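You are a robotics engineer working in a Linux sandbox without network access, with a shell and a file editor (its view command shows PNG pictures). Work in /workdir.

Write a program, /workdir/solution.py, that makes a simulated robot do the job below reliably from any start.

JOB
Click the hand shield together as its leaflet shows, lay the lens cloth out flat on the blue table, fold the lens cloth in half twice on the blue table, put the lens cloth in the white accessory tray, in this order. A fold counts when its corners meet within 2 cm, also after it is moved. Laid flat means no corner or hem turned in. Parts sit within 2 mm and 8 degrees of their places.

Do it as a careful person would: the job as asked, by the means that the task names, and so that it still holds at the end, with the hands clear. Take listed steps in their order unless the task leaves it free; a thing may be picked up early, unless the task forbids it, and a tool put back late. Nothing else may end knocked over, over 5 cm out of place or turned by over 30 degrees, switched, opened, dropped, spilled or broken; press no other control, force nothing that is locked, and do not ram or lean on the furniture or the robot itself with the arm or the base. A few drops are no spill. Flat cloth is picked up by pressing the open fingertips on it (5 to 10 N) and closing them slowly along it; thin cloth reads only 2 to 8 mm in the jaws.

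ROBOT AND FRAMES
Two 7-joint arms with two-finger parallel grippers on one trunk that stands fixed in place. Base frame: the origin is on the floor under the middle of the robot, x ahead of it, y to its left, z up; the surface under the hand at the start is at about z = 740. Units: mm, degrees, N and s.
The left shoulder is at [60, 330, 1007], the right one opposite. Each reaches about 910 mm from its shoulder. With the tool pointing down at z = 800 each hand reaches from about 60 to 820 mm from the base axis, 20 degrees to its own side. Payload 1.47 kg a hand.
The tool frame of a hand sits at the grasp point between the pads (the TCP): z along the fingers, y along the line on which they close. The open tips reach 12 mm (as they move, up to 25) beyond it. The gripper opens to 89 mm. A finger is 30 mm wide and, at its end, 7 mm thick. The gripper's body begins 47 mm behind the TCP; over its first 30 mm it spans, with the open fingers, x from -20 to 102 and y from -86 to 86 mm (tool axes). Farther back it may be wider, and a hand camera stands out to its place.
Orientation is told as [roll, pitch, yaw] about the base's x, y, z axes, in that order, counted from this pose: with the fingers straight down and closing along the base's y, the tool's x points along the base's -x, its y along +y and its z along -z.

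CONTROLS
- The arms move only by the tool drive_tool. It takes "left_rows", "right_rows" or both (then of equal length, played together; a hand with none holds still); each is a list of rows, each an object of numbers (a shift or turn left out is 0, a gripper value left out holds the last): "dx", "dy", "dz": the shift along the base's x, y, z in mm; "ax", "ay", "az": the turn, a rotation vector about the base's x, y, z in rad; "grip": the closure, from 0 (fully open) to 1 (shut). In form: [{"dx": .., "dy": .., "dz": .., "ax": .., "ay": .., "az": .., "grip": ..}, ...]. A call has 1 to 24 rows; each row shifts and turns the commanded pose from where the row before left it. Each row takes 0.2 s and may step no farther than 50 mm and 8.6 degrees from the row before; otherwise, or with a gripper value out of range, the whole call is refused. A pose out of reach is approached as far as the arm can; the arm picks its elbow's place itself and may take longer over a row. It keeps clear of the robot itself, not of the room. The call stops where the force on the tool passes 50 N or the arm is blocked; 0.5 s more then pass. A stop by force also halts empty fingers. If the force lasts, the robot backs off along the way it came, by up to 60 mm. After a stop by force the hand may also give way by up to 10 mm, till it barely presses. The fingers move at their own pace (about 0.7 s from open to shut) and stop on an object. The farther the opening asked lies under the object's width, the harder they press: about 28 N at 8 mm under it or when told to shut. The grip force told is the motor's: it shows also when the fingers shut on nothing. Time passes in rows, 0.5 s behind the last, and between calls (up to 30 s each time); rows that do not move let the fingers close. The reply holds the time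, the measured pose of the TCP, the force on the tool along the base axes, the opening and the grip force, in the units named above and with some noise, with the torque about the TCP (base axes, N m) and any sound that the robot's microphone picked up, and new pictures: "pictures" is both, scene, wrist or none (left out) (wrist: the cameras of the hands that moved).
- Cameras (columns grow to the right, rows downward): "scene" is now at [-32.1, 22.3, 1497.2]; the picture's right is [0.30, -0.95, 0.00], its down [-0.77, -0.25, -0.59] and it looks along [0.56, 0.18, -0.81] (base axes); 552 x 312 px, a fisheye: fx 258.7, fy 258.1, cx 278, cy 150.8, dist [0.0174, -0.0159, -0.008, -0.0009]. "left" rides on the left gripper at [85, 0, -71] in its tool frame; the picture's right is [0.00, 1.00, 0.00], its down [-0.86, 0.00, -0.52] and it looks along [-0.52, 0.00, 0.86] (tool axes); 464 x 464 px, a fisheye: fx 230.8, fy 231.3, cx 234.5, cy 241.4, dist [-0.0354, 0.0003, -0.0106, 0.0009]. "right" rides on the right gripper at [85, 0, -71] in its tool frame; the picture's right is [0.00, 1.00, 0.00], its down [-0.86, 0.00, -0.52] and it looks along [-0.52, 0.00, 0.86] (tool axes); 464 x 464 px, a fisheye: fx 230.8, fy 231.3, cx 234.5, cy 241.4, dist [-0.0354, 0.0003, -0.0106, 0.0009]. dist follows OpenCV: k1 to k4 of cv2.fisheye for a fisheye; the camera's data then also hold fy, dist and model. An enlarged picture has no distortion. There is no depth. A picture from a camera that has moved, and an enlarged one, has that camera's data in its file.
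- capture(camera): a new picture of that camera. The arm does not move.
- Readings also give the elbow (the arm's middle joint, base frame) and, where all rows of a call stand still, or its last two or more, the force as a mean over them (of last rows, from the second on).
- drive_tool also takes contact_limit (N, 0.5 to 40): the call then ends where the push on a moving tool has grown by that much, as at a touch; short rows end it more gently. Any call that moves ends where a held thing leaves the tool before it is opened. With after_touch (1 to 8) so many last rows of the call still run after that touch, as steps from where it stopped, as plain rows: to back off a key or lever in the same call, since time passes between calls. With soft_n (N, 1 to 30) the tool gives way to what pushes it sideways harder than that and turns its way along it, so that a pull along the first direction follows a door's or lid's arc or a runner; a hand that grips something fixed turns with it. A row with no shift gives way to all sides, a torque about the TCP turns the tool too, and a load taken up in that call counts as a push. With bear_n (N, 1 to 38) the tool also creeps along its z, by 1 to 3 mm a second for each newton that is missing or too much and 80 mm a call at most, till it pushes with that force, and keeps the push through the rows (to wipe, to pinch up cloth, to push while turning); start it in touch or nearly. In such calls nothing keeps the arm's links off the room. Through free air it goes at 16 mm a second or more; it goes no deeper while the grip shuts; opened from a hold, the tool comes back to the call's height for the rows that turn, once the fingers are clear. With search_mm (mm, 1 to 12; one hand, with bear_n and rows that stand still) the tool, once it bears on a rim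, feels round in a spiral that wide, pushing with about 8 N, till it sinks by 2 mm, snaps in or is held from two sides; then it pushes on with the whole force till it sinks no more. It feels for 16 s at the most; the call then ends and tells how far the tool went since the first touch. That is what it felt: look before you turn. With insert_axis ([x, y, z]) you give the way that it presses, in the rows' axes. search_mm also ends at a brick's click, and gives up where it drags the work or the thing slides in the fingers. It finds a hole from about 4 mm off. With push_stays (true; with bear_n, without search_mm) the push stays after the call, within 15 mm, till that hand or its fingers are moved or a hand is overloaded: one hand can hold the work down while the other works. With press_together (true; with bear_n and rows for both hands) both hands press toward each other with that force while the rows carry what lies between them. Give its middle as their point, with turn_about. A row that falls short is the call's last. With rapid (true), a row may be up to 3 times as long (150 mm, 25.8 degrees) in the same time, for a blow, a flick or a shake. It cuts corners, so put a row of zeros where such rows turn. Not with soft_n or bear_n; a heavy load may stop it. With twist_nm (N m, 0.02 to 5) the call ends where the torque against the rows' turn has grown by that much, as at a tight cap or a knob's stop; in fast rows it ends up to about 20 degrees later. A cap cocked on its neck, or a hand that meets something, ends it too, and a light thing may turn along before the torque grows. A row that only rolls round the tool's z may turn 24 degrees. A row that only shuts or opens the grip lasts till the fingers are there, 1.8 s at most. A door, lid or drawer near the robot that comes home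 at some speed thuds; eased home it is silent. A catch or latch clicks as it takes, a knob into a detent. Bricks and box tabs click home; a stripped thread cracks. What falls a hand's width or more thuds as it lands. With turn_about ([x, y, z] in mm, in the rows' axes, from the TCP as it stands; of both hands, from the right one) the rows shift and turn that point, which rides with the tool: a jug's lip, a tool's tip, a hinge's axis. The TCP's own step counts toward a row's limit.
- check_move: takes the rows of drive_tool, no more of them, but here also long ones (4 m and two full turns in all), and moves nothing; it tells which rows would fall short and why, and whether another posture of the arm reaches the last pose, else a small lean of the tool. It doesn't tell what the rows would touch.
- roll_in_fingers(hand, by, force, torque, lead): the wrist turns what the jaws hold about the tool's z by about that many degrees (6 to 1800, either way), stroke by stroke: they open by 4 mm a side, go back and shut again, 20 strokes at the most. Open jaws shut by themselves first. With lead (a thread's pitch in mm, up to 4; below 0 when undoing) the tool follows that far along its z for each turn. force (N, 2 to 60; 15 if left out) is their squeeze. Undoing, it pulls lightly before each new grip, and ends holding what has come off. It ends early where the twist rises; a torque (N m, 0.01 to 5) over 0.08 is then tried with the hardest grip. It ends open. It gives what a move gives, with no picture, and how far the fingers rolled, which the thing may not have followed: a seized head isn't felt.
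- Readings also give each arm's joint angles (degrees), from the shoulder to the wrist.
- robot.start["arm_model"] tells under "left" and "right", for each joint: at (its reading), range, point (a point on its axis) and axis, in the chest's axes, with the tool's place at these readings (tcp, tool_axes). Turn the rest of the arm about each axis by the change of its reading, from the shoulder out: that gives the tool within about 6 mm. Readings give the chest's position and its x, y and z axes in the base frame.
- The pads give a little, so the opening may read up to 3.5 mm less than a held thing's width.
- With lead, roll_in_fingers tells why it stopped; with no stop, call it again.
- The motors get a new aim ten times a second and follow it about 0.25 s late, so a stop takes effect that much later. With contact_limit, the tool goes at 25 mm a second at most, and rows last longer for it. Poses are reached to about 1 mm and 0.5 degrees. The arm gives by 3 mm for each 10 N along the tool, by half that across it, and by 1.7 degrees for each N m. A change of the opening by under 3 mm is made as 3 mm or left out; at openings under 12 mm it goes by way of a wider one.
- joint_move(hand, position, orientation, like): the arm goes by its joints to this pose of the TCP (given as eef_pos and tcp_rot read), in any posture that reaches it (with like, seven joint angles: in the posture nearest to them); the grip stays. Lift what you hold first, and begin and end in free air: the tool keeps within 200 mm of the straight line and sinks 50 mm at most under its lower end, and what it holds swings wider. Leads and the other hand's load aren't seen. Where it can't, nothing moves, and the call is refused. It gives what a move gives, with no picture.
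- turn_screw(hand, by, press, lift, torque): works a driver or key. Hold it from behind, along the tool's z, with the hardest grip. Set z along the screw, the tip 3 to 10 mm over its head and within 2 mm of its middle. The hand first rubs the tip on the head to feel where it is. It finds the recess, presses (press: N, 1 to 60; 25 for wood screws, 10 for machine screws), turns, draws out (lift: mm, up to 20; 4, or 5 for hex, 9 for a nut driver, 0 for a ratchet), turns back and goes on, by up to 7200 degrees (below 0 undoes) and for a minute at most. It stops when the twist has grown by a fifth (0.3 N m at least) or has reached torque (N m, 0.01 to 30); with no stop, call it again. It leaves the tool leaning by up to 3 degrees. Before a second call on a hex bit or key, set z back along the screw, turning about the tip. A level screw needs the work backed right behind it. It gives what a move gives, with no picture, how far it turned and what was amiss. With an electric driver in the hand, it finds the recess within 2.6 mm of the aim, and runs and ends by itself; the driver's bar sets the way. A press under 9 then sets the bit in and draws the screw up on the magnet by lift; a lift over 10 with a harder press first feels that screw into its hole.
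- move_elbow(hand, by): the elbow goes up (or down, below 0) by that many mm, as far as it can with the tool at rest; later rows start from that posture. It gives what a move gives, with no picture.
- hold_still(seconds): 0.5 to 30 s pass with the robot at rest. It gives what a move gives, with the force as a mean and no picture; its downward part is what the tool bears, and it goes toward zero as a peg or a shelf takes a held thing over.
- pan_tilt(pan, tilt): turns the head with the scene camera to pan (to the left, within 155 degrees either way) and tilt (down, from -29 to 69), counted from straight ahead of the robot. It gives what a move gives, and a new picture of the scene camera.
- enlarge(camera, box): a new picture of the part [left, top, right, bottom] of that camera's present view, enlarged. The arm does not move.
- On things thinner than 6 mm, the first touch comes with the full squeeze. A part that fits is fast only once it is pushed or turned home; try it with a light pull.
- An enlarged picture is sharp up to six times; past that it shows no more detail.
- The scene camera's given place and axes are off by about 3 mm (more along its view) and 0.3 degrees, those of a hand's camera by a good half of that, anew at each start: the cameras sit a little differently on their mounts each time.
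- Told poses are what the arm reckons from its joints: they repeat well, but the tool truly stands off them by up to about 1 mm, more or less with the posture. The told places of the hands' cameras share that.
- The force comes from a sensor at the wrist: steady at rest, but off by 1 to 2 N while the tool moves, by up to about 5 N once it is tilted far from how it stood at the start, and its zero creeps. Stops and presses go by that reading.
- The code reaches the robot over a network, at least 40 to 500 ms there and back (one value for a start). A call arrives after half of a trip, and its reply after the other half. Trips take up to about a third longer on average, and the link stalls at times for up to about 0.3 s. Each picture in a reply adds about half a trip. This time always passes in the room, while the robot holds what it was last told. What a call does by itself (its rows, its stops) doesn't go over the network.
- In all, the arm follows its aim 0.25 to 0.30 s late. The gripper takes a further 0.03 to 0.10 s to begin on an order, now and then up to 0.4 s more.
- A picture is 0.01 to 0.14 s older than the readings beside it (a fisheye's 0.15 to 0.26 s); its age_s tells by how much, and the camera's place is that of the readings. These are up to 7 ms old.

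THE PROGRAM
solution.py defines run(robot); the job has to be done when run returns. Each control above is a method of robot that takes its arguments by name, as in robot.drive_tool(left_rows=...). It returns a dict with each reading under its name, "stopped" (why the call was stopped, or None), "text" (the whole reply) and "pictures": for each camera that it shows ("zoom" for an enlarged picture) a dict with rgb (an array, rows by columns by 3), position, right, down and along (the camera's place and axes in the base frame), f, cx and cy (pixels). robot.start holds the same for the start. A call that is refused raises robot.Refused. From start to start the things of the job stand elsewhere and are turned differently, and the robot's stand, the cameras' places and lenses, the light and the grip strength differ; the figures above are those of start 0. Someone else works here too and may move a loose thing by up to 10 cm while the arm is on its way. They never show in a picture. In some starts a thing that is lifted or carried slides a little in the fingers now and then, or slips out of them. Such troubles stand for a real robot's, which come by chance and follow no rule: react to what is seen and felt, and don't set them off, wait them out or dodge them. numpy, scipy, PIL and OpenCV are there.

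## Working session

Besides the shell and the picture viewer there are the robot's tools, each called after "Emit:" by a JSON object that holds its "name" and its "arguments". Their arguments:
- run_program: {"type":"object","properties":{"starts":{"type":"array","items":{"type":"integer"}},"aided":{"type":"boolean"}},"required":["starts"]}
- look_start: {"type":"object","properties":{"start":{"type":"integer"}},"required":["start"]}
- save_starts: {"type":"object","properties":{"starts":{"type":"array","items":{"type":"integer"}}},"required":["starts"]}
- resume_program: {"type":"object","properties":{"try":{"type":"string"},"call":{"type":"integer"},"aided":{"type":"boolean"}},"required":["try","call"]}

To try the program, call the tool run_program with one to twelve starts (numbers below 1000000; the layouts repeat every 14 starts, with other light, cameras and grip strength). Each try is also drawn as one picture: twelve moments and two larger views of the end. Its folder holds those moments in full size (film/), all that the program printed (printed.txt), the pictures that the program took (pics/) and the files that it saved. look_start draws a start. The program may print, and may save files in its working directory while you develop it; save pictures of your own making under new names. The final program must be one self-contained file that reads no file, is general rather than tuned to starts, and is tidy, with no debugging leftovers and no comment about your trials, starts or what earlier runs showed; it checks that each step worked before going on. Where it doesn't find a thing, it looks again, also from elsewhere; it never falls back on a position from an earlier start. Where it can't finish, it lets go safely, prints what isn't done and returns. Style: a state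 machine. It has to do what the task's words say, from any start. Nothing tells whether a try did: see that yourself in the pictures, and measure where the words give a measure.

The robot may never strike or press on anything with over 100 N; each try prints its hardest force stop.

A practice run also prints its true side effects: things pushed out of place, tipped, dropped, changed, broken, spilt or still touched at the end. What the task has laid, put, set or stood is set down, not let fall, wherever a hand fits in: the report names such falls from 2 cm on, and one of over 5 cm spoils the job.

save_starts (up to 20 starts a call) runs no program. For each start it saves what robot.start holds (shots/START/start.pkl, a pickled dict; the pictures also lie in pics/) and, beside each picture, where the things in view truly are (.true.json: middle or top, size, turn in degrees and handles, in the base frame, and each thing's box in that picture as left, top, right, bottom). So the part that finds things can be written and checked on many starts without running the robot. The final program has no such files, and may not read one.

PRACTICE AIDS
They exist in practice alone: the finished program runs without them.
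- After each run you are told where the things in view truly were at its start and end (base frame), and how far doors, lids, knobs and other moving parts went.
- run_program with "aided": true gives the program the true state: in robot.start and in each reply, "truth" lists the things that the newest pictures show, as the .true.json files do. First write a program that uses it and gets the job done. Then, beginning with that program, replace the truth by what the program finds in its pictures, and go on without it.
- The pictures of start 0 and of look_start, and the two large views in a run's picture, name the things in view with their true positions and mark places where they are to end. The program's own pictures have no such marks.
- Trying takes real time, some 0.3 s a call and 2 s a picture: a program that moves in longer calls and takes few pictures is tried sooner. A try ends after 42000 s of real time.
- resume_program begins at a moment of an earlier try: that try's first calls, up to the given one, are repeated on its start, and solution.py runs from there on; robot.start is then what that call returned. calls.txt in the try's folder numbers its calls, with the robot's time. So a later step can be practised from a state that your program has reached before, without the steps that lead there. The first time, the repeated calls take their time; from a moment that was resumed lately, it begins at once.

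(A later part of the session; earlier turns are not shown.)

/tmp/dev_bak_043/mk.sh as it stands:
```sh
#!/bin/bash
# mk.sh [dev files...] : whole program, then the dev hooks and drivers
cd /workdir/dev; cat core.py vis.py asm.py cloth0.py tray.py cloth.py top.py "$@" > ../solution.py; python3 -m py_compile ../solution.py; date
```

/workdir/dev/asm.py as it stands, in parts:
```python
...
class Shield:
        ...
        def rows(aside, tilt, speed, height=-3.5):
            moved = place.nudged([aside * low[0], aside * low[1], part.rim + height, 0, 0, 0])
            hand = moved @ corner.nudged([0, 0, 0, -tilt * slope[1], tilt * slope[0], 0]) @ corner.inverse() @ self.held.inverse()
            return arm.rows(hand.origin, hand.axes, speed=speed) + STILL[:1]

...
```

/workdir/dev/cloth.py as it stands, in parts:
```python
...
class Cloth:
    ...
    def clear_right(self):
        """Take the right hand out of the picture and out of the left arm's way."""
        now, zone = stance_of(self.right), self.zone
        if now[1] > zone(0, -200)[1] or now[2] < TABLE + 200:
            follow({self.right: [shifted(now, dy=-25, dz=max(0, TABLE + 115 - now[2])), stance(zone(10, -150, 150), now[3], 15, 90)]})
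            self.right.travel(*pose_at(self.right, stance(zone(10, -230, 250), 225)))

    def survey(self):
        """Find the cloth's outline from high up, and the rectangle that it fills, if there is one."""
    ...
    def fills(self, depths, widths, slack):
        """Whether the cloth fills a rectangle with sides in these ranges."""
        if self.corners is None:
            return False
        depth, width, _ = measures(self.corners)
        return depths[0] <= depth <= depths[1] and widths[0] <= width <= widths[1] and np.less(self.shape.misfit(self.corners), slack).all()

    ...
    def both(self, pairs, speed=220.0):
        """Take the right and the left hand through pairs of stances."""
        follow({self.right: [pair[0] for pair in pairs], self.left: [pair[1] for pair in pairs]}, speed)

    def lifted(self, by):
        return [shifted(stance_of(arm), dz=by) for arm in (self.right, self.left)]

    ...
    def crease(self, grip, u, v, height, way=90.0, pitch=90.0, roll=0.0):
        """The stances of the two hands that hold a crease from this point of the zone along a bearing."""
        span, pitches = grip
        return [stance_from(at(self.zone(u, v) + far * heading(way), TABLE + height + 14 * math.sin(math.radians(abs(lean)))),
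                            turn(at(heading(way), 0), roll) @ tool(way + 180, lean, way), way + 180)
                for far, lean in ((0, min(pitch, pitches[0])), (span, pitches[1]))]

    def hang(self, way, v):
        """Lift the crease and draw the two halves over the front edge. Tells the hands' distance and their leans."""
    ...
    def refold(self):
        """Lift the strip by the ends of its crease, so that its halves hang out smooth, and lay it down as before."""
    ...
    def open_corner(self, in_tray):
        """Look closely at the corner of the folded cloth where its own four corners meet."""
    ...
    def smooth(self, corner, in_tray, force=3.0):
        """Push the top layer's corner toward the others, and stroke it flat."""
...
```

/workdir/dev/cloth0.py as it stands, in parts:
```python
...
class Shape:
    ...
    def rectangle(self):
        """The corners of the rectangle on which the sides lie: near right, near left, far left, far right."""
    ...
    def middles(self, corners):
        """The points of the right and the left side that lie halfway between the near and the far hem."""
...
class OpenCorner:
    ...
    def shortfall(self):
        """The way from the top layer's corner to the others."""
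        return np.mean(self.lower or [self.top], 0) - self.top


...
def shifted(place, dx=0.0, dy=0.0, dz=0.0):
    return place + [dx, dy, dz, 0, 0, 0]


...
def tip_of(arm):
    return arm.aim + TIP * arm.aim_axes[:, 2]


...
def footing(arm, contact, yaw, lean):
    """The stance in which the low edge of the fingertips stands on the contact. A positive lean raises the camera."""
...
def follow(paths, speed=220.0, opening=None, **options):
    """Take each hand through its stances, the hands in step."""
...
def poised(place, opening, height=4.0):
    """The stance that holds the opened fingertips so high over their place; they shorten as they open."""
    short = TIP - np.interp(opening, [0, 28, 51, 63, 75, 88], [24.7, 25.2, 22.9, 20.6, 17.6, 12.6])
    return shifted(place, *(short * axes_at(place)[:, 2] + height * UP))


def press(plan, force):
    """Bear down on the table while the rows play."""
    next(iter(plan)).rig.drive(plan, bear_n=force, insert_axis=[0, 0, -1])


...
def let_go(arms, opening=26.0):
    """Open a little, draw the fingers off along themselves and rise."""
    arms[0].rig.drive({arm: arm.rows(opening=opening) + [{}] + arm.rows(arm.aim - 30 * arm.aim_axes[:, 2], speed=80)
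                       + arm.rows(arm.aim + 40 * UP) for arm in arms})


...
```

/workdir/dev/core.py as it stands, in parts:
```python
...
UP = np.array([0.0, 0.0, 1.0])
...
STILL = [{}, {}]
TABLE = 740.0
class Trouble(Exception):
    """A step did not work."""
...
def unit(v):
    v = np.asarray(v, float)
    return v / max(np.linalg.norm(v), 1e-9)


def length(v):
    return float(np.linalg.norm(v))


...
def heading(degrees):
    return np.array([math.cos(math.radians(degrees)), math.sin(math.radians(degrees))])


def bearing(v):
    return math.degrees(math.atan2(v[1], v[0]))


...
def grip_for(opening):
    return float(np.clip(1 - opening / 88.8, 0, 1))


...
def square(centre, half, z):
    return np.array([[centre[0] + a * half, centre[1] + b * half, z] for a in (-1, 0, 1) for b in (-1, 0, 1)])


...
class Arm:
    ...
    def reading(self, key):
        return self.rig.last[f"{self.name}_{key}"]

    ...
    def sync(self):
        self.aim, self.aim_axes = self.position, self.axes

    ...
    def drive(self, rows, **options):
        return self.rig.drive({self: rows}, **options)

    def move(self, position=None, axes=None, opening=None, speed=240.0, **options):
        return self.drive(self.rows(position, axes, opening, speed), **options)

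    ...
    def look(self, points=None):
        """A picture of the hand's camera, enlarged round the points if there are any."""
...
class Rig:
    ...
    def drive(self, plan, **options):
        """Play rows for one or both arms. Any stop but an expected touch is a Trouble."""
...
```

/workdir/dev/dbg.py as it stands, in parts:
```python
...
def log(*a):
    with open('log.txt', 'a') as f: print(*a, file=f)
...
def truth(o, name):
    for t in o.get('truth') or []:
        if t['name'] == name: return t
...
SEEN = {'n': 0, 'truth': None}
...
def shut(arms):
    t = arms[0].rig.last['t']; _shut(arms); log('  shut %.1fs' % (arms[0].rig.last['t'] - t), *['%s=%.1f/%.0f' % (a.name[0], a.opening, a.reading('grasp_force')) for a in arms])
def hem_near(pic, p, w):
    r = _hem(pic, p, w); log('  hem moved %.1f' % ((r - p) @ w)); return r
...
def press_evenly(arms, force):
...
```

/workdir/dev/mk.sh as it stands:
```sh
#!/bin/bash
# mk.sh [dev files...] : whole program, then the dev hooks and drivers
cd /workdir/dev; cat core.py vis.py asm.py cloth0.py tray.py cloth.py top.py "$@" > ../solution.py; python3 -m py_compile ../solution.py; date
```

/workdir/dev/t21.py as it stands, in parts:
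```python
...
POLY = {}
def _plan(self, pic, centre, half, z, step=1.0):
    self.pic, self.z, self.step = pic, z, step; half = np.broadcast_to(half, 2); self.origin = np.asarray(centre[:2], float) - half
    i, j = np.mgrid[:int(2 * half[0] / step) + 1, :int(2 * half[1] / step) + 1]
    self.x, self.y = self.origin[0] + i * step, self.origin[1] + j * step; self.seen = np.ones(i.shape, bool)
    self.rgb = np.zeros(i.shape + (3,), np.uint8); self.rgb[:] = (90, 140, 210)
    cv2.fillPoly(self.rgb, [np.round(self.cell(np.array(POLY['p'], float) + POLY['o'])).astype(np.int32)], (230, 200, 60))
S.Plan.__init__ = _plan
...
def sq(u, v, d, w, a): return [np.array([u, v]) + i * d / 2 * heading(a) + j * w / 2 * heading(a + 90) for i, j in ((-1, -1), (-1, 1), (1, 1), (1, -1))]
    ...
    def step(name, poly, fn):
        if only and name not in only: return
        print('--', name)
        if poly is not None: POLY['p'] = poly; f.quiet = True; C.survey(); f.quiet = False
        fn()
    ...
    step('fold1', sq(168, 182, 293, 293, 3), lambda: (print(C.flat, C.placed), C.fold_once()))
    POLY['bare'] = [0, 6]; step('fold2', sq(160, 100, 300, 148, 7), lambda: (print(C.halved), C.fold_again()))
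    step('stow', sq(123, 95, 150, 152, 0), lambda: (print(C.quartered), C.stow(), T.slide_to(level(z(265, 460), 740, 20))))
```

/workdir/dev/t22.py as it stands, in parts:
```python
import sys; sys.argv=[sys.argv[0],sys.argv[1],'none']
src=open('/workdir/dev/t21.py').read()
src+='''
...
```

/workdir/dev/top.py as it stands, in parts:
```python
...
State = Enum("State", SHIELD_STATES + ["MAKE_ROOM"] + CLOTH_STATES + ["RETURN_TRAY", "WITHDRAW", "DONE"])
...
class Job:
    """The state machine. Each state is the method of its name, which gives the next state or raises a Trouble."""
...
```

View /workdir/pics/m.png

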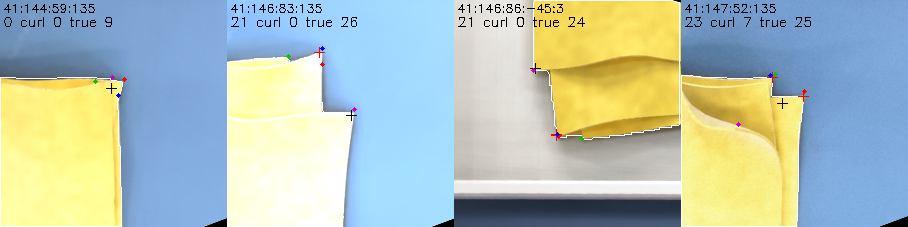

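```bash
cd /workdir/dev && cat > e26.py <<'EOF'
CAP = 1000
import json, random
def true_k(rig):
    t = truth(rig.last, 'lens cloth')
    return None if not t else np.array(t['own_corners'], float)
def note_k(job, tag, **more):
    rig = job.rig; rig.drive({rig.left: STILL[:1]}); k = true_k(rig)
    if k is None: log('  K', tag, 'unseen'); return
    t = truth(rig.last, 'lens cloth')
    k = k[job.ids] - np.r_[job.cloth.zone.origin, 740]; c = job.cloth.corners
    rec = dict(tag=tag, t=rig.last['t'], pic=SEEN['n'], k=k.tolist(), rect=None if c is None else (c - job.cloth.zone.origin).tolist(), top=t['top_z'] - 740,
               misfit=None if c is None else [float(m) for m in job.cloth.shape.misfit(c)], **more)
    with open('fold.jsonl', 'a') as f: print(json.dumps(rec), file=f)
    log('  K', tag, k.round().astype(int).tolist(), 'all %.0f' % max(length(a - b) for a in k for b in k), more)
    return k
WAYS = dict(V0=(40, 40, -12, 5), V29=(40, 40, -22, 1), V30=(40, 74, -12, 5), V62=(50, 62, -12, 5))
def catch(cloth, how):
    R, L, rig = cloth.right, cloth.left, cloth.rig
    oR, oL, lean, inset = WAYS[how]
    a, b = cloth.shape.middles(cloth.corners)
    line, way = unit(b - a), bearing(b - a)
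    pr, over = footing(R, a + max(14, cloth.zone(0, 60)[1] - a[1]) * line, way + 180, 47), footing(L, b, way + 180, 3)
    follow({R: 2 * [shifted(pr, dz=110)], L: [shifted(over, dz=130), shifted(over, dz=30)]}, opening=40)
    L.drive(STILL[:1])
    hem = hem_near(L.look(square(b, 30, TABLE)), b, line)
    pl = footing(L, hem - inset * line, way + 180, lean)
    if (oR, oL) != (40, 40): rig.drive({R: R.rows(opening=oR), L: L.rows(opening=oL)})
    follow({R: [poised(pr, oR, 28), poised(pr, oR)], L: [poised(pl, oL, 28), poised(pl, oL)]})
    press_evenly([R, L], 8)
    with suppress(Slip):
        if how == 'V30':
            press({R: STILL, L: [{'grip': grip_for(36)}, {}]}, 8); L.move(L.aim + 4.5 * UP)
        if how == 'V62': press({arm: [{'grip': 1.0}, {}] for arm in (R, L)}, 8)
        else: shut([R, L])
        rig.drive({arm: arm.rows(arm.aim + 12 * UP, count=2) for arm in (R, L)})
    R.sync(); L.sync()
    return way, dict(a=a.tolist(), hem=hem.tolist(), pl=pl.tolist(), pr=pr.tolist())
class Trial(Job):
    def next_part(self): return State.MAKE_ROOM
    def survey_board(self):
        self.shield.survey(); return State.MAKE_ROOM
    def fold_once(self):
        rig, cloth = self.rig, self.cloth
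        rig.drive({rig.left: STILL[:1]}); k = true_k(rig); c = k[:, :2].mean(0)
        self.ids = [int(np.argmax((k[:, :2] - c) @ heading(a))) for a in (-135, 135, -45, 45)]  # top near, top far, low near, low far
        note_k(self, 'flat')
        try: return Job.fold_once(self)
        finally: note_k(self, 'strip', ok=bool(cloth.halved))
    def fold_again(self):
        log('== FOLD_AGAIN t%.0f' % self.rig.last['t'])
        try: return self.trials()
        except Trouble as e:
            log('!!', e); raise
        except Exception:
            log('!! CRASH', traceback.format_exc()); raise Trouble('crash')
    def trials(self):
        rig, cloth = self.rig, self.cloth; R, L = rig.right, rig.left
        if not hasattr(self, 'n'): self.n = int(os.getcwd().split('start')[-1]) if 'start' in os.getcwd() else 0; self.done = 0
        while True:
            how = list(WAYS)[self.n % 4]; self.n += 1
            way, more = catch(cloth, how)
            w = [R.opening, L.opening]; good = False
            with suppress(Slip):
                cloth.both([cloth.lifted(45)], 80); rig.drive({L: STILL})
            L.look(square(tip_of(L)[:2] + [0, 5], 70, TABLE + 25))
            k = note_k(self, 'lifted', how=how, w=w, w2=[R.opening, L.opening], g=[a.reading('grasp_force') for a in (R, L)], tip=tip_of(L).tolist(), **more)
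            good = k is not None and min(R.opening, L.opening) > 1 and max(length(k[0] - k[2]), length(k[1] - k[3])) < 17
            late = rig.last['t'] > CAP - 260
            if good and (late or self.done >= 3) or rig.last['t'] > CAP - 170: break
            self.done += 1
            with suppress(Slip): cloth.both([cloth.lifted(-50)], 80)
            let_go(rig.arms, 50); cloth.clear_right(); cloth.survey(); note_k(self, 'dropped')
            if cloth.corners is None: cloth.corners = cloth.shape.rectangle()
            log('== REFOLD t%.0f' % rig.last['t'])
            cloth.refold(); cloth.survey(); note_k(self, 'refolded', ok=bool(cloth.halved))
            if not cloth.halved:
                if not cloth.fills((280, 310), (135, 165), 25): raise Trouble('no strip after refold')
        grip = cloth.hang(way, 55); note_k(self, 'hung', w=[a.opening for a in (R, L)])
        cloth.both([cloth.crease(grip, 130, 55, 26), cloth.crease(grip, 178, 55, 11)], 110)
        let_go(rig.arms); cloth.clear_right(); cloth.survey(); note_k(self, 'packet', ok=bool(cloth.quartered)); self.done = 0
        if not cloth.quartered: raise Trouble('no packet')
        self.tidy(False)
        return State.STOW_CLOTH
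    def tidy(self, in_tray):
        cloth = self.cloth; force = random.Random(os.getcwd()).choice([1.5, 3.0])
        for n in range(3):
            c = cloth.open_corner(in_tray)
            note_k(self, 'corner', tray=in_tray, scatter=round(c.scatter, 1), curl=round(c.curl, 1), short=c.shortfall.round(1).tolist())
            if n == 2 or c.scatter < (12 if n or in_tray else 6): break
            cloth.smooth(c, in_tray, force); note_k(self, 'smoothed', force=force)
        if n and not in_tray: cloth.survey()
    def stow_cloth(self):
        try: Job.stow_cloth(self)
        finally: note_k(self, 'stowed', ok=self.cloth_steps == 4)
        self.tidy(True)
        return State.JUDGE_CLOTH if self.rig.last['t'] < CAP - 330 else State.RETURN_TRAY
    def spread_cloth(self):
        if self.rig.last['t'] > CAP - 220: return State.RETURN_TRAY
        return Job.spread_cloth(self)
def run(robot):
    global PATIENCE
    PATIENCE = CAP - 100
    Trial(robot).run()
EOF
python3 - <<'EOF'
s=open('/workdir/dev/t21.py').read()
s=s.replace("    POLY['bare'] = [0, 6];", "    step('refold', sq(160, 100, 296, 148, 7), C.refold)\n    for how in ('V29', 'V30', 'V62'): step('catch', sq(160, 100, 296, 148, 7), lambda: (S.catch(C, how), S.let_go(rig.arms), C.clear_right()))\n    def tidy(t): c = C.open_corner(t); c.lower = [c.top + [-12, 5]]; C.smooth(c, t)\n    step('tidy', sq(123, 95, 150, 152, 0), lambda: tidy(False))\n    def intray(): POLY['p'] = sq(130, 512, 150, 152, 0); C.stowed; tidy(True)\n    step('intray', None, intray)\n    POLY['bare'] = [0, 6];")
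s=s.replace("(230, 200, 60))","(230, 200, 60)); self.rgb += np.random.randint(0, 3, self.rgb.shape).astype(np.uint8)")
open('/workdir/dev/t21.py','w').write(s)
EOF
./mk.sh dbg.py e26.py; cd /tmp && timeout 550 python3 /workdir/dev/t21.py 0,1,7 fold1 refold catch tidy intray fold2 stow 2>&1 | cut -c1-220 | head -150
```

```text
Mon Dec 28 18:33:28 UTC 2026
==== layout 0
  t1 r [ 141 -367  240] lean 0 margin 30 J[   7    0   69 -144] gap (305, 5, 5, '[ 141 -367  265]')
  joint_move right [ 330. -480. 1020.]
  t5 r [  10 -802  255] lean 0 margin 42 J[  0   0  75 -29] gap (377, 1, 1, '[  10 -802  280]')
-- fold1
True True
  t29 l [162 307 113] lean 11 margin 52 J[-2 11 62 46] r [174  59 120] lean 47 margin 37 J[ 10  43  31 -73] gap (221, 4, 5, '[175  40 137]')
  t30 l [162 307   6] lean 11 margin 71 J[ 0 13 48 44] r [174  60  14] lean 47 margin 31 J[ 11  49  26 -82] gap (219, 3, 5, '[175  41  30]')
  t33 l [162 307   3] lean 11 margin 71 J[ 0 13 48 44] r [174  60  10] lean 47 margin 30 J[  6  55  28 -84] gap (219, 3, 5, '[175  41  26]')
  t34 l [162 307  15] lean 11 margin 71 J[ 0 13 49 44] r [174  60  22] lean 47 margin 31 J[  5  56  29 -84] gap (220, 3, 5, '[175  41  32]')
  t37 l [-48 340 158] lean 11 margin 55 J[-5  6 67 26] r [-48  95 165] lean 47 margin 33 J[  1  56  12 -67] gap (68, 0, 3, '[-48  76 182]')
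  t39 l [ 15 340  71] lean 11 margin 49 J[ 0  8 53 30] r [15 95 78] lean 47 margin 56 J[  5  66  13 -83] gap (62, 0, 3, '[-48  76 112]')
  t45 l [288  78  13] lean 24 margin 55 J[  3 -23  67  23] r [44 48 13] lean 24 margin 45 J[-16  27  26  45] gap (69, 1, 4, '[60 59 39]')
  t46 l [295  68  80] lean 24 margin 62 J[  2 -21  75  20] r [39 36 80] lean 24 margin 52 J[-13  18  30  50] gap (39, 1, 4, '[ 35  27 103]')
  t48 r [  10 -150  150] lean 14 margin 65 J[-8 14 41 44] gap (18, 1, 4, '[ 35   2 138]')
  t50 r [  10 -230  250] lean 0 margin 68 J[-1  0 71 12] gap (95, 1, 4, '[  10 -181  208]')
-- refold
  t55 l [306  51  98] lean 11 margin 52 J[  4  11  41 -61] r [ 45  40 100] lean 19 margin 47 J[ 0 -5 42 15] gap (67, 2, 4, '[ 40  32 123]')
  t56 r [ 45  40 100] lean 19 margin 47 J[ 0 -5 42 14] gap (67, 2, 4, '[ 40  32 123]')
  t57 l [306  51  98] lean 11 margin 69 J[  3  12  41 -61] gap (66, 2, 4, '[ 40  32 123]')
  t58 l [301  51   6] lean 11 margin 66 J[  3  15  29 -65] r [47 39  8] lean 19 margin 48 J[ 0 -6 33 15] gap (76, 2, 4, '[41 32 89]')
  t61 l [301  51   3] lean 11 margin 66 J[  2  17  29 -66] r [47 39  4] lean 19 margin 48 J[ 0 -6 33 15] gap (87, 3, 5, '[42 32 28]')
  t62 l [301  51  15] lean 11 margin 66 J[  1  17  30 -66] r [47 39 16] lean 19 margin 48 J[ 0 -6 34 15] gap (87, 2, 4, '[42 32 40]')
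  t66 l [-48 333 170] lean 7 margin 36 J[-10  -1  47 -18] r [-48  87 170] lean 44 margin 44 J[ -8 -18   6   9] gap (43, 0, 5, '[-55  71 188]')
  t67 l [-48 349 170] lean 7 margin 38 J[ -8   0  47 -21] gap (43, 0, 5, '[-55  71 188]')
  t70 l [ 15 349  68] lean 7 margin 32 J[  0   3  28 -17] r [15 87 68] lean 34 margin 57 J[  5 -18  15   0] gap (50, 0, 5, '[-55  71 167]')
  t75 l [304  74  15] lean 7 margin 41 J[ 10   2  34 -56] r [44 42 15] lean 21 margin 34 J[ 0  0 29  9] gap (109, 3, 5, '[62 62 43]')
  t76 l [301  77  85] lean 7 margin 70 J[  5   6  43 -58] r [39 32 83] lean 21 margin 51 J[ 0  0 34 10] gap (101, 2, 4, '[ 36  23 106]')
  t78 r [  10 -150  150] lean 14 margin 63 J[ 3 10 40 -4] gap (93, 1, 4, '[ 36  -2 138]')
  t80 r [  10 -230  250] lean 0 margin 69 J[ 0  0 71 12] gap (156, 1, 4, '[  10 -205  241]')
-- catch
  t86 l [149 187  31] lean 2 margin 46 J[ 2 -6 33 79] r [165  69 120] lean 47 margin 37 J[ 12  40  28 -70] gap (39, 3, 5, '[165  51 137]')
  t87 l [149 187  31] lean 2 margin 46 J[ 1 -5 33 79] gap (39, 3, 5, '[165  51 137]')
  t89 l [153 159   8] lean 21 margin 48 J[ 5 26 44 47] r [165  70  14] lean 47 margin 31 J[ 10  49  25 -80] gap (59, 3, 5, '[165  51 116]')
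  t91 l [153 159   5] lean 21 margin 54 J[ 2 27 44 45] r [165  70  10] lean 47 margin 30 J[  6  54  26 -82] gap (74, 6, 6, '[165  51  26]')
  t92 l [153 159  17] lean 21 margin 54 J[ 1 27 46 46] r [165  70  22] lean 47 margin 30 J[  4  55  27 -82] gap (74, 6, 6, '[165  51  32]')
  t94 l [151 170  85] lean 21 margin 54 J[ 0 24 56 50] r [165  48  82] lean 47 margin 31 J[  2  59  29 -83] gap (74, 6, 6, '[165  51  38]')
  t96 r [  10 -150  150] lean 14 margin 51 J[-14  16  41 -43] gap (135, 6, 6, '[166   4 132]')
  t98 r [  10 -230  250] lean 0 margin 67 J[-6  0 71 11] gap (196, 0, 5, '[  10 -169  191]')
-- catch
  t106 l [149 187  31] lean 2 margin 46 J[ 2 -6 33 79] r [165  69 120] lean 48 margin 37 J[ 11  41  29 -70] gap (39, 3, 5, '[165  51 137]')
  t107 l [149 187  31] lean 2 margin 46 J[ 2 -6 33 79] gap (39, 3, 5, '[165  51 137]')
  t108 l [149 187  31] lean 2 margin 46 J[ 1 -5 33 79] r [165  69 120] lean 48 margin 37 J[ 10  42  29 -70] gap (39, 3, 5, '[165  51 137]')
  t109 l [153 153   0] lean 11 margin 47 J[ 6 16 35 58] r [165  70  14] lean 48 margin 31 J[ 11  48  24 -80] gap (58, 4, 5, '[165  51  30]')
  t112 l [153 153   7] lean 11 margin 49 J[ 2 18 36 58] gap (56, 4, 5, '[165  51  26]')
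  t113 l [153 153   7] lean 11 margin 49 J[ 2 18 36 57] r [165  70  10] lean 48 margin 30 J[  5  55  27 -82] gap (56, 4, 5, '[165  51  26]')
  t114 l [153 153  19] lean 11 margin 49 J[ 1 18 38 58] r [165  70  22] lean 48 margin 30 J[  4  56  27 -82] gap (56, 4, 5, '[165  51  32]')
  t116 l [153 159  89] lean 11 margin 49 J[ 0 15 49 61] r [165  48  82] lean 48 margin 31 J[  1  59  29 -84] gap (56, 4, 5, '[165  51  38]')
  t118 r [  10 -150  150] lean 14 margin 51 J[-14  16  41 -43] gap (113, 4, 5, '[166   4 132]')
  t120 r [  10 -230  250] lean 0 margin 67 J[-6  0 71 11] gap (194, 1, 4, '[  10 -218  258]')
-- catch
  t128 l [149 187  31] lean 2 margin 46 J[ 2 -6 33 79] r [165  69 120] lean 48 margin 37 J[ 11  41  29 -70] gap (39, 3, 5, '[165  51 137]')
  t129 l [149 187  31] lean 2 margin 46 J[ 1 -5 33 79] gap (39, 3, 5, '[165  51 137]')
  t130 l [149 187  31] lean 2 margin 46 J[ 1 -5 33 79] r [165  69 120] lean 48 margin 37 J[ 10  42  29 -70] gap (39, 3, 5, '[165  51 137]')
  t131 l [153 154   3] lean 11 margin 47 J[ 5 16 35 58] r [165  71  13] lean 48 margin 30 J[ 11  48  25 -79] gap (57, 4, 5, '[165  52  30]')
  t134 l [153 154  15] lean 11 margin 49 J[ 2 17 37 58] r [165  71  22] lean 48 margin 30 J[  5  55  27 -81] gap (57, 4, 5, '[165  52  32]')
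  t136 l [153 160  84] lean 11 margin 49 J[ 0 15 48 60] r [165  48  82] lean 48 margin 30 J[  2  59  29 -83] gap (57, 4, 5, '[165  52  38]')
  t138 r [  10 -150  150] lean 14 margin 51 J[-14  16  41 -43] gap (114, 4, 5, '[166   5 132]')
  t141 r [  10 -230  250] lean 0 margin 67 J[-6  0 71 11] gap (194, 1, 4, '[  10 -218  258]')
-- tidy
  t147 l [ -1 136  54] lean 0 margin 16 J[ 6  3 35 60] gap (188, 3, 5, '[  10 -230  275]')
  t149 l [ 70 150  64] lean 0 margin 19 J[ 0  0 36 21] gap (189, 3, 5, '[  10 -230  275]')
  t150 l [ 70 150   8] lean 0 margin 29 J[ 0  0 25 21] gap (192, 3, 5, '[  10 -230  275]')
  t154 l [ 58 155  35] lean 0 margin 27 J[ 0  0 30 20] gap (197, 3, 5, '[  10 -230  275]')
  t156 l [ 41 172   7] lean 0 margin 25 J[-2  0 24 16] gap (188, 3, 5, '[  10 -230  275]')
  t158 l [ 41 172  50] lean 0 margin 26 J[-1  0 33 16] gap (208, 1, 3, '[  10 -230  275]')
-- intray
  t161 l [ 64 472 226] lean 5 margin 31 J[ -6   7  66 -60] gap (213, 1, 3, '[  10 -230  275]')
  t163 l [169 386  57] lean 0 margin 76 J[  0   0  48 -41] gap (213, 0, 5, '[  10 -230  275]')
  t165 l [183 457  67] lean 0 margin 61 J[-6  4 57 -3] gap (212, 0, 5, '[  10 -230  275]')
  t166 l [183 457  11] lean 0 margin 62 J[-4  4 50 -2] gap (213, 0, 5, '[  10 -230  275]')
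  t169 l [171 462  35] lean 0 margin 64 J[-1  1 52 -2] gap (217, 0, 5, '[  10 -230  275]')
  t171 l [188 445  10] lean 0 margin 64 J[ 0  0 49  0] gap (216, 0, 5, '[  10 -230  275]')
  t173 l [188 445  50] lean 0 margin 64 J[ 0  0 54  0] gap (216, 0, 5, '[  10 -230  275]')
-- fold2
True
  t180 l [149 187  31] lean 2 margin 46 J[ 2 -6 33 79] r [165  69 120] lean 48 margin 37 J[ 11  41  29 -70] gap (40, 3, 5, '[165  51 137]')
  t181 l [149 187  31] lean 2 margin 46 J[ 2 -6 33 79] gap (40, 3, 5, '[165  51 137]')
  t182 l [153 155   6] lean 11 margin 48 J[ 6 16 36 59] r [165  70  14] lean 48 margin 31 J[ 12  47  24 -79] gap (59, 4, 5, '[165  51  30]')
  t184 l [153 155   3] lean 11 margin 49 J[ 3 18 35 57] r [165  70  10] lean 48 margin 30 J[  7  53  26 -81] gap (59, 4, 5, '[165  51  26]')
  t185 l [153 155  15] lean 11 margin 49 J[ 2 17 37 58] r [165  70  22] lean 48 margin 30 J[  5  55  27 -81] gap (59, 4, 5, '[165  51  32]')
  t189 l [-48 139 158] lean 11 margin 25 J[-5  6 68 48] r [-48  55 165] lean 47 margin 33 J[  4  64  10 -75] gap (58, 4, 5, '[  6  36 185]')
  t191 l [ 15 139  71] lean 11 margin 18 J[ 0 14 46 47] r [15 55 78] lean 47 margin 65 J[  4  78  13 -95] gap (58, 4, 5, '[ -6  36 101]')
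  t193 l [178 139  14] lean 11 margin 29 J[ 2 16 40 55] r [178  55  21] lean 47 margin 33 J[ -3  66  30 -86] gap (58, 4, 5, '[111  36  60]')
  t195 l [178 145  83] lean 11 margin 54 J[ 0 14 50 57] r [178  33  82] lean 47 margin 33 J[ -2  65  31 -86] gap (58, 4, 5, '[178  36  38]')
  t197 r [  10 -150  150] lean 14 margin 52 J[-16  17  41 -42] gap (115, 4, 5, '[178 -11 132]')
  t199 r [  10 -230  250] lean 0 margin 67 J[-7  0 71 11] gap (186, 1, 4, '[  10 -205  241]')
-- stow
True
  t205 l [169  48  91] lean 5 margin 48 J[  5  -6  49 -44] gap (102, 3, 5, '[  10 -230  275]')
  t206 l [169  48   4] lean 5 margin 48 J[  2  -9  35 -41] gap (103, 3, 5, '[  10 -230  275]')
  t209 l [169  48   1] lean 5 margin 48 J[  1  -8  34 -41] gap (117, 3, 5, '[  10 -230  275]')
  t210 l [169  48  13] lean 5 margin 48 J[  1  -8  36 -42] gap (113, 3, 5, '[  10 -230  275]')
  t215 l [283 320  34] lean 5 margin 51 J[-6 10 60 41] gap (117, 3, 5, '[  10 -230  275]')
  t219 l [ 89 553  18] lean 5 margin 53 J[-6 12 58 64] gap (196, 0, 5, '[  10 -230  275]')
  t221 l [ 89 553  81] lean 5 margin 51 J[-3  8 65 66] gap (224, 0, 5, '[  10 -230  275]')
  t226 l [ 64 472 226] lean 5 margin 53 J[  5   4  66 -58] gap (220, 0, 5, '[  10 -230  275]')
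  t228 l [130 405 103] lean 0 margin 76 J[  3  -1  53 -44] gap (217, 0, 5, '[  10 -230  275]')
  t229 l [130 405  45] lean 0 margin 73 J[  2  -1  45 -44] gap (217, 0, 5, '[  10 -230  275]')
  t231 l [130 405  13] lean 0 margin 73 J[  0   0  41 -45] gap (216, 0, 5, '[  10 -230  275]')
  t232 l [130 405  13] lean 0 margin 73 J[  0   0  41 -45] gap (216, 0, 5, '[  10 -230  275]')
  t234 l [302 359  13] lean 0 margin 51 J[ -1   1  55 -12] gap (201, 0, 5, '[  10 -230  275]')
  t235 l [302 359  98] lean 0 margin 47 J[  0   0  65 -12] gap (201, 0, 5, '[  10 -230  275]')
  t237 l [199 420 226] lean 5 margin 53 J[  1   3  69 -44] gap (206, 0, 5, '[  10 -230  275]')
==== layout 1
  t6 r [ -40 -652  255] lean 0 margin 39 J[ -4  -2  75 -26] gap (329, 5, 5, '[  64 -333  286]')
  joint_move left [566. 532. 991.]
-- fold1
True True
  t28 l [162 307 113] lean 12 margin 52 J[-2 14 56 61] r [174  62 117] lean 29 margin 39 J[ 10  22  42 -64] gap (180, 4, 5, '[175  49 139]')
  t30 l [162 307   6] lean 12 margin 62 J[ 0 17 41 57] r [174  62  10] lean 29 margin 52 J[  9  27  33 -71] gap (179, 4, 5, '[175  50  32]')
  t32 l [162 307   3] lean 12 margin 62 J[ 0 17 41 57] r [174  62   7] lean 29 margin 52 J[  5  32  34 -74] gap (179, 4, 5, '[175  50  28]')
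  t33 l [162 307  15] lean 12 margin 62 J[ 0 17 42 58] r [174  62  19] lean 29 margin 52 J[  4  33  35 -74] gap (180, 4, 5, '[175  50  34]')
  t37 l [-48 338 158] lean 12 margin 37 J[-5  7 64 45] r [-48  95 162] lean 29 margin 49 J[  0  28  27 -48] gap (147, 0, 5, '[-48  82 184]')
  t39 l [ 15 338  71] lean 12 margin 31 J[ 0 13 47 45] r [15 95 75] lean 29 margin 70 J[  3  36  22 -62] gap (150, 0, 5, '[-48  82 166]')
  t44 l [285  78  13] lean 24 margin 33 J[  2 -17  82  29] r [44 48 13] lean 24 margin 73 J[-12  42  14  18] gap (61, 1, 4, '[51 50 37]')
  t46 l [293  67  80] lean 24 margin 29 J[  1 -15  92  27] r [39 36 80] lean 24 margin 70 J[-15  32  19  26] gap (40, 1, 4, '[ 35  27 103]')
  t47 r [  10 -150  150] lean 14 margin 48 J[-14  15  40  27] gap (51, 1, 4, '[ 35   2 138]')
  t50 r [  10 -230  250] lean 0 margin 50 J[-5 -1 70 -3] gap (128, 1, 5, '[  10 -169  191]')
-- refold
  t54 l [306  51  98] lean 12 margin 54 J[  4   7  43 -42] r [ 46  38 100] lean 19 margin 60 J[ 0 -8 28 17] gap (85, 5, 5, '[ 33 -34 161]')
  t55 r [ 46  38 100] lean 19 margin 75 J[ 0 -8 28 17] gap (93, 3, 5, '[ 41  32 123]')
  t56 l [306  51  98] lean 12 margin 76 J[  3   7  43 -42] gap (93, 3, 5, '[ 41  32 123]')
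  t58 l [301  51   6] lean 12 margin 78 J[  3  10  31 -45] r [45 41  8] lean 19 margin 74 J[-1 -9 17 19] gap (91, 2, 5, '[39 34 31]')
  t60 l [301  51   3] lean 12 margin 78 J[  2  11  31 -46] r [45 41  4] lean 19 margin 75 J[ -1 -10  16  19] gap (91, 2, 5, '[39 34 28]')
  t61 l [301  51  15] lean 12 margin 78 J[  1  11  32 -46] r [45 41 16] lean 19 margin 75 J[  0 -10  18  19] gap (91, 2, 5, '[39 34 34]')
  t66 l [-48 335 170] lean 8 margin 24 J[-6 -6 52  9] r [-48  87 170] lean 26 margin 70 J[  1 -11  25   1] gap (81, 2, 4, '[ 39  34 160]')
  t67 l [-48 349 170] lean 8 margin 25 J[-7 -5 51  6] gap (118, 0, 5, '[-54  78 192]')
  t69 l [ 15 349  68] lean 8 margin 17 J[ 0 -2 26  9] r [15 87 68] lean 26 margin 67 J[  2 -12  14  -3] gap (119, 0, 5, '[-54  78 171]')
  t74 l [304  74  15] lean 8 margin 30 J[  9  -1  38 -38] r [44 42 15] lean 21 margin 71 J[-1  2 13  8] gap (106, 3, 5, '[39 34 38]')
  t76 l [301  77  85] lean 8 margin 75 J[  6   2  46 -41] r [38 33 83] lean 21 margin 69 J[-1  1 20  9] gap (106, 3, 5, '[39 34 38]')
  t77 r [  10 -150  150] lean 14 margin 48 J[  0  16  40 -15] gap (98, 3, 5, '[ 33   0 138]')
  t79 r [  10 -230  250] lean 0 margin 51 J[ 0  0 70 -4] gap (185, 3, 5, '[  10 -181  208]')
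-- catch
  t85 l [149 187  31] lean 3 margin 50 J[ 1 -5 35 98] r [164  69 120] lean 46 margin 60 J[  7  56  40 -96] gap (55, 4, 5, '[166  51 137]')
  t86 l [149 187  31] lean 3 margin 50 J[ 0 -5 35 98] gap (55, 4, 5, '[166  51 137]')
  t88 l [153 159   8] lean 22 margin 50 J[ 7 33 37 60] r [164  70  14] lean 46 margin 56 J[   6   65   36 -108] gap (70, 4, 5, '[166  51 117]')
  t90 l [153 159   5] lean 22 margin 52 J[ 4 35 37 58] r [164  70  10] lean 46 margin 56 J[   3   67   37 -109] gap (74, 6, 6, '[166  52  27]')
  t91 l [153 159  17] lean 22 margin 52 J[ 2 34 38 59] r [164  70  22] lean 46 margin 56 J[   2   67   38 -108] gap (74, 6, 6, '[166  52  33]')
  t93 l [151 170  85] lean 22 margin 52 J[ 0 29 48 64] r [166  48  82] lean 46 margin 57 J[   0   66   42 -105] gap (74, 6, 6, '[166  52  39]')
  t95 r [  10 -150  150] lean 14 margin 48 J[ -7  16  40 -64] gap (134, 6, 6, '[169   5 132]')
  t98 r [  10 -230  250] lean 0 margin 49 J[ 0  0 70 -4] gap (262, 3, 5, '[  10 -167  189]')
-- catch
  t105 l [149 187  31] lean 3 margin 50 J[ 1 -5 35 99] r [164  69 120] lean 46 margin 60 J[  7  56  40 -96] gap (55, 4, 5, '[166  51 137]')
  t106 l [149 187  31] lean 3 margin 50 J[ 1 -5 35 98] gap (55, 4, 5, '[166  51 137]')
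  t107 l [149 187  31] lean 3 margin 50 J[ 0 -5 35 98] r [164  69 120] lean 46 margin 60 J[  6  57  40 -96] gap (55, 4, 5, '[166  51 137]')
  t108 l [153 153   0] lean 12 margin 50 J[ 7 18 30 76] r [164  70  14] lean 46 margin 56 J[   7   64   36 -107] gap (57, 4, 5, '[166  52  31]')
  t112 l [153 153   7] lean 12 margin 50 J[ 3 20 32 75] gap (56, 4, 5, '[166  52  27]')
  t113 l [153 153   7] lean 12 margin 50 J[ 2 21 32 75] r [164  70  10] lean 46 margin 56 J[   2   68   37 -109] gap (56, 4, 5, '[166  52  27]')
  t114 l [153 153  19] lean 12 margin 50 J[ 1 20 34 76] r [164  70  22] lean 46 margin 56 J[   1   68   38 -108] gap (56, 4, 5, '[166  52  33]')
```

```bash
cd /tmp && timeout 570 python3 /workdir/dev/t21.py 7 round lay slide turn fold1 refold tidy intray fold2 stow 2>&1 | python3 -c "
import sys,re
for l in sys.stdin:
    m=re.search(r'gap \((-?\d+)',l); g=int(m[1]) if m else None
    mm=[int(x) for x in re.findall(r'margin (-?\d+)',l)]
    if g is None or g<35 or (mm and min(mm)<12): print(l.rstrip()[:200])
"
```

```text
==== layout 7
-- round
-- lay
-- slide
True True False
-- turn
-- fold1
True True
-- refold
-- tidy
-- intray
-- fold2
True
-- stow
True
```

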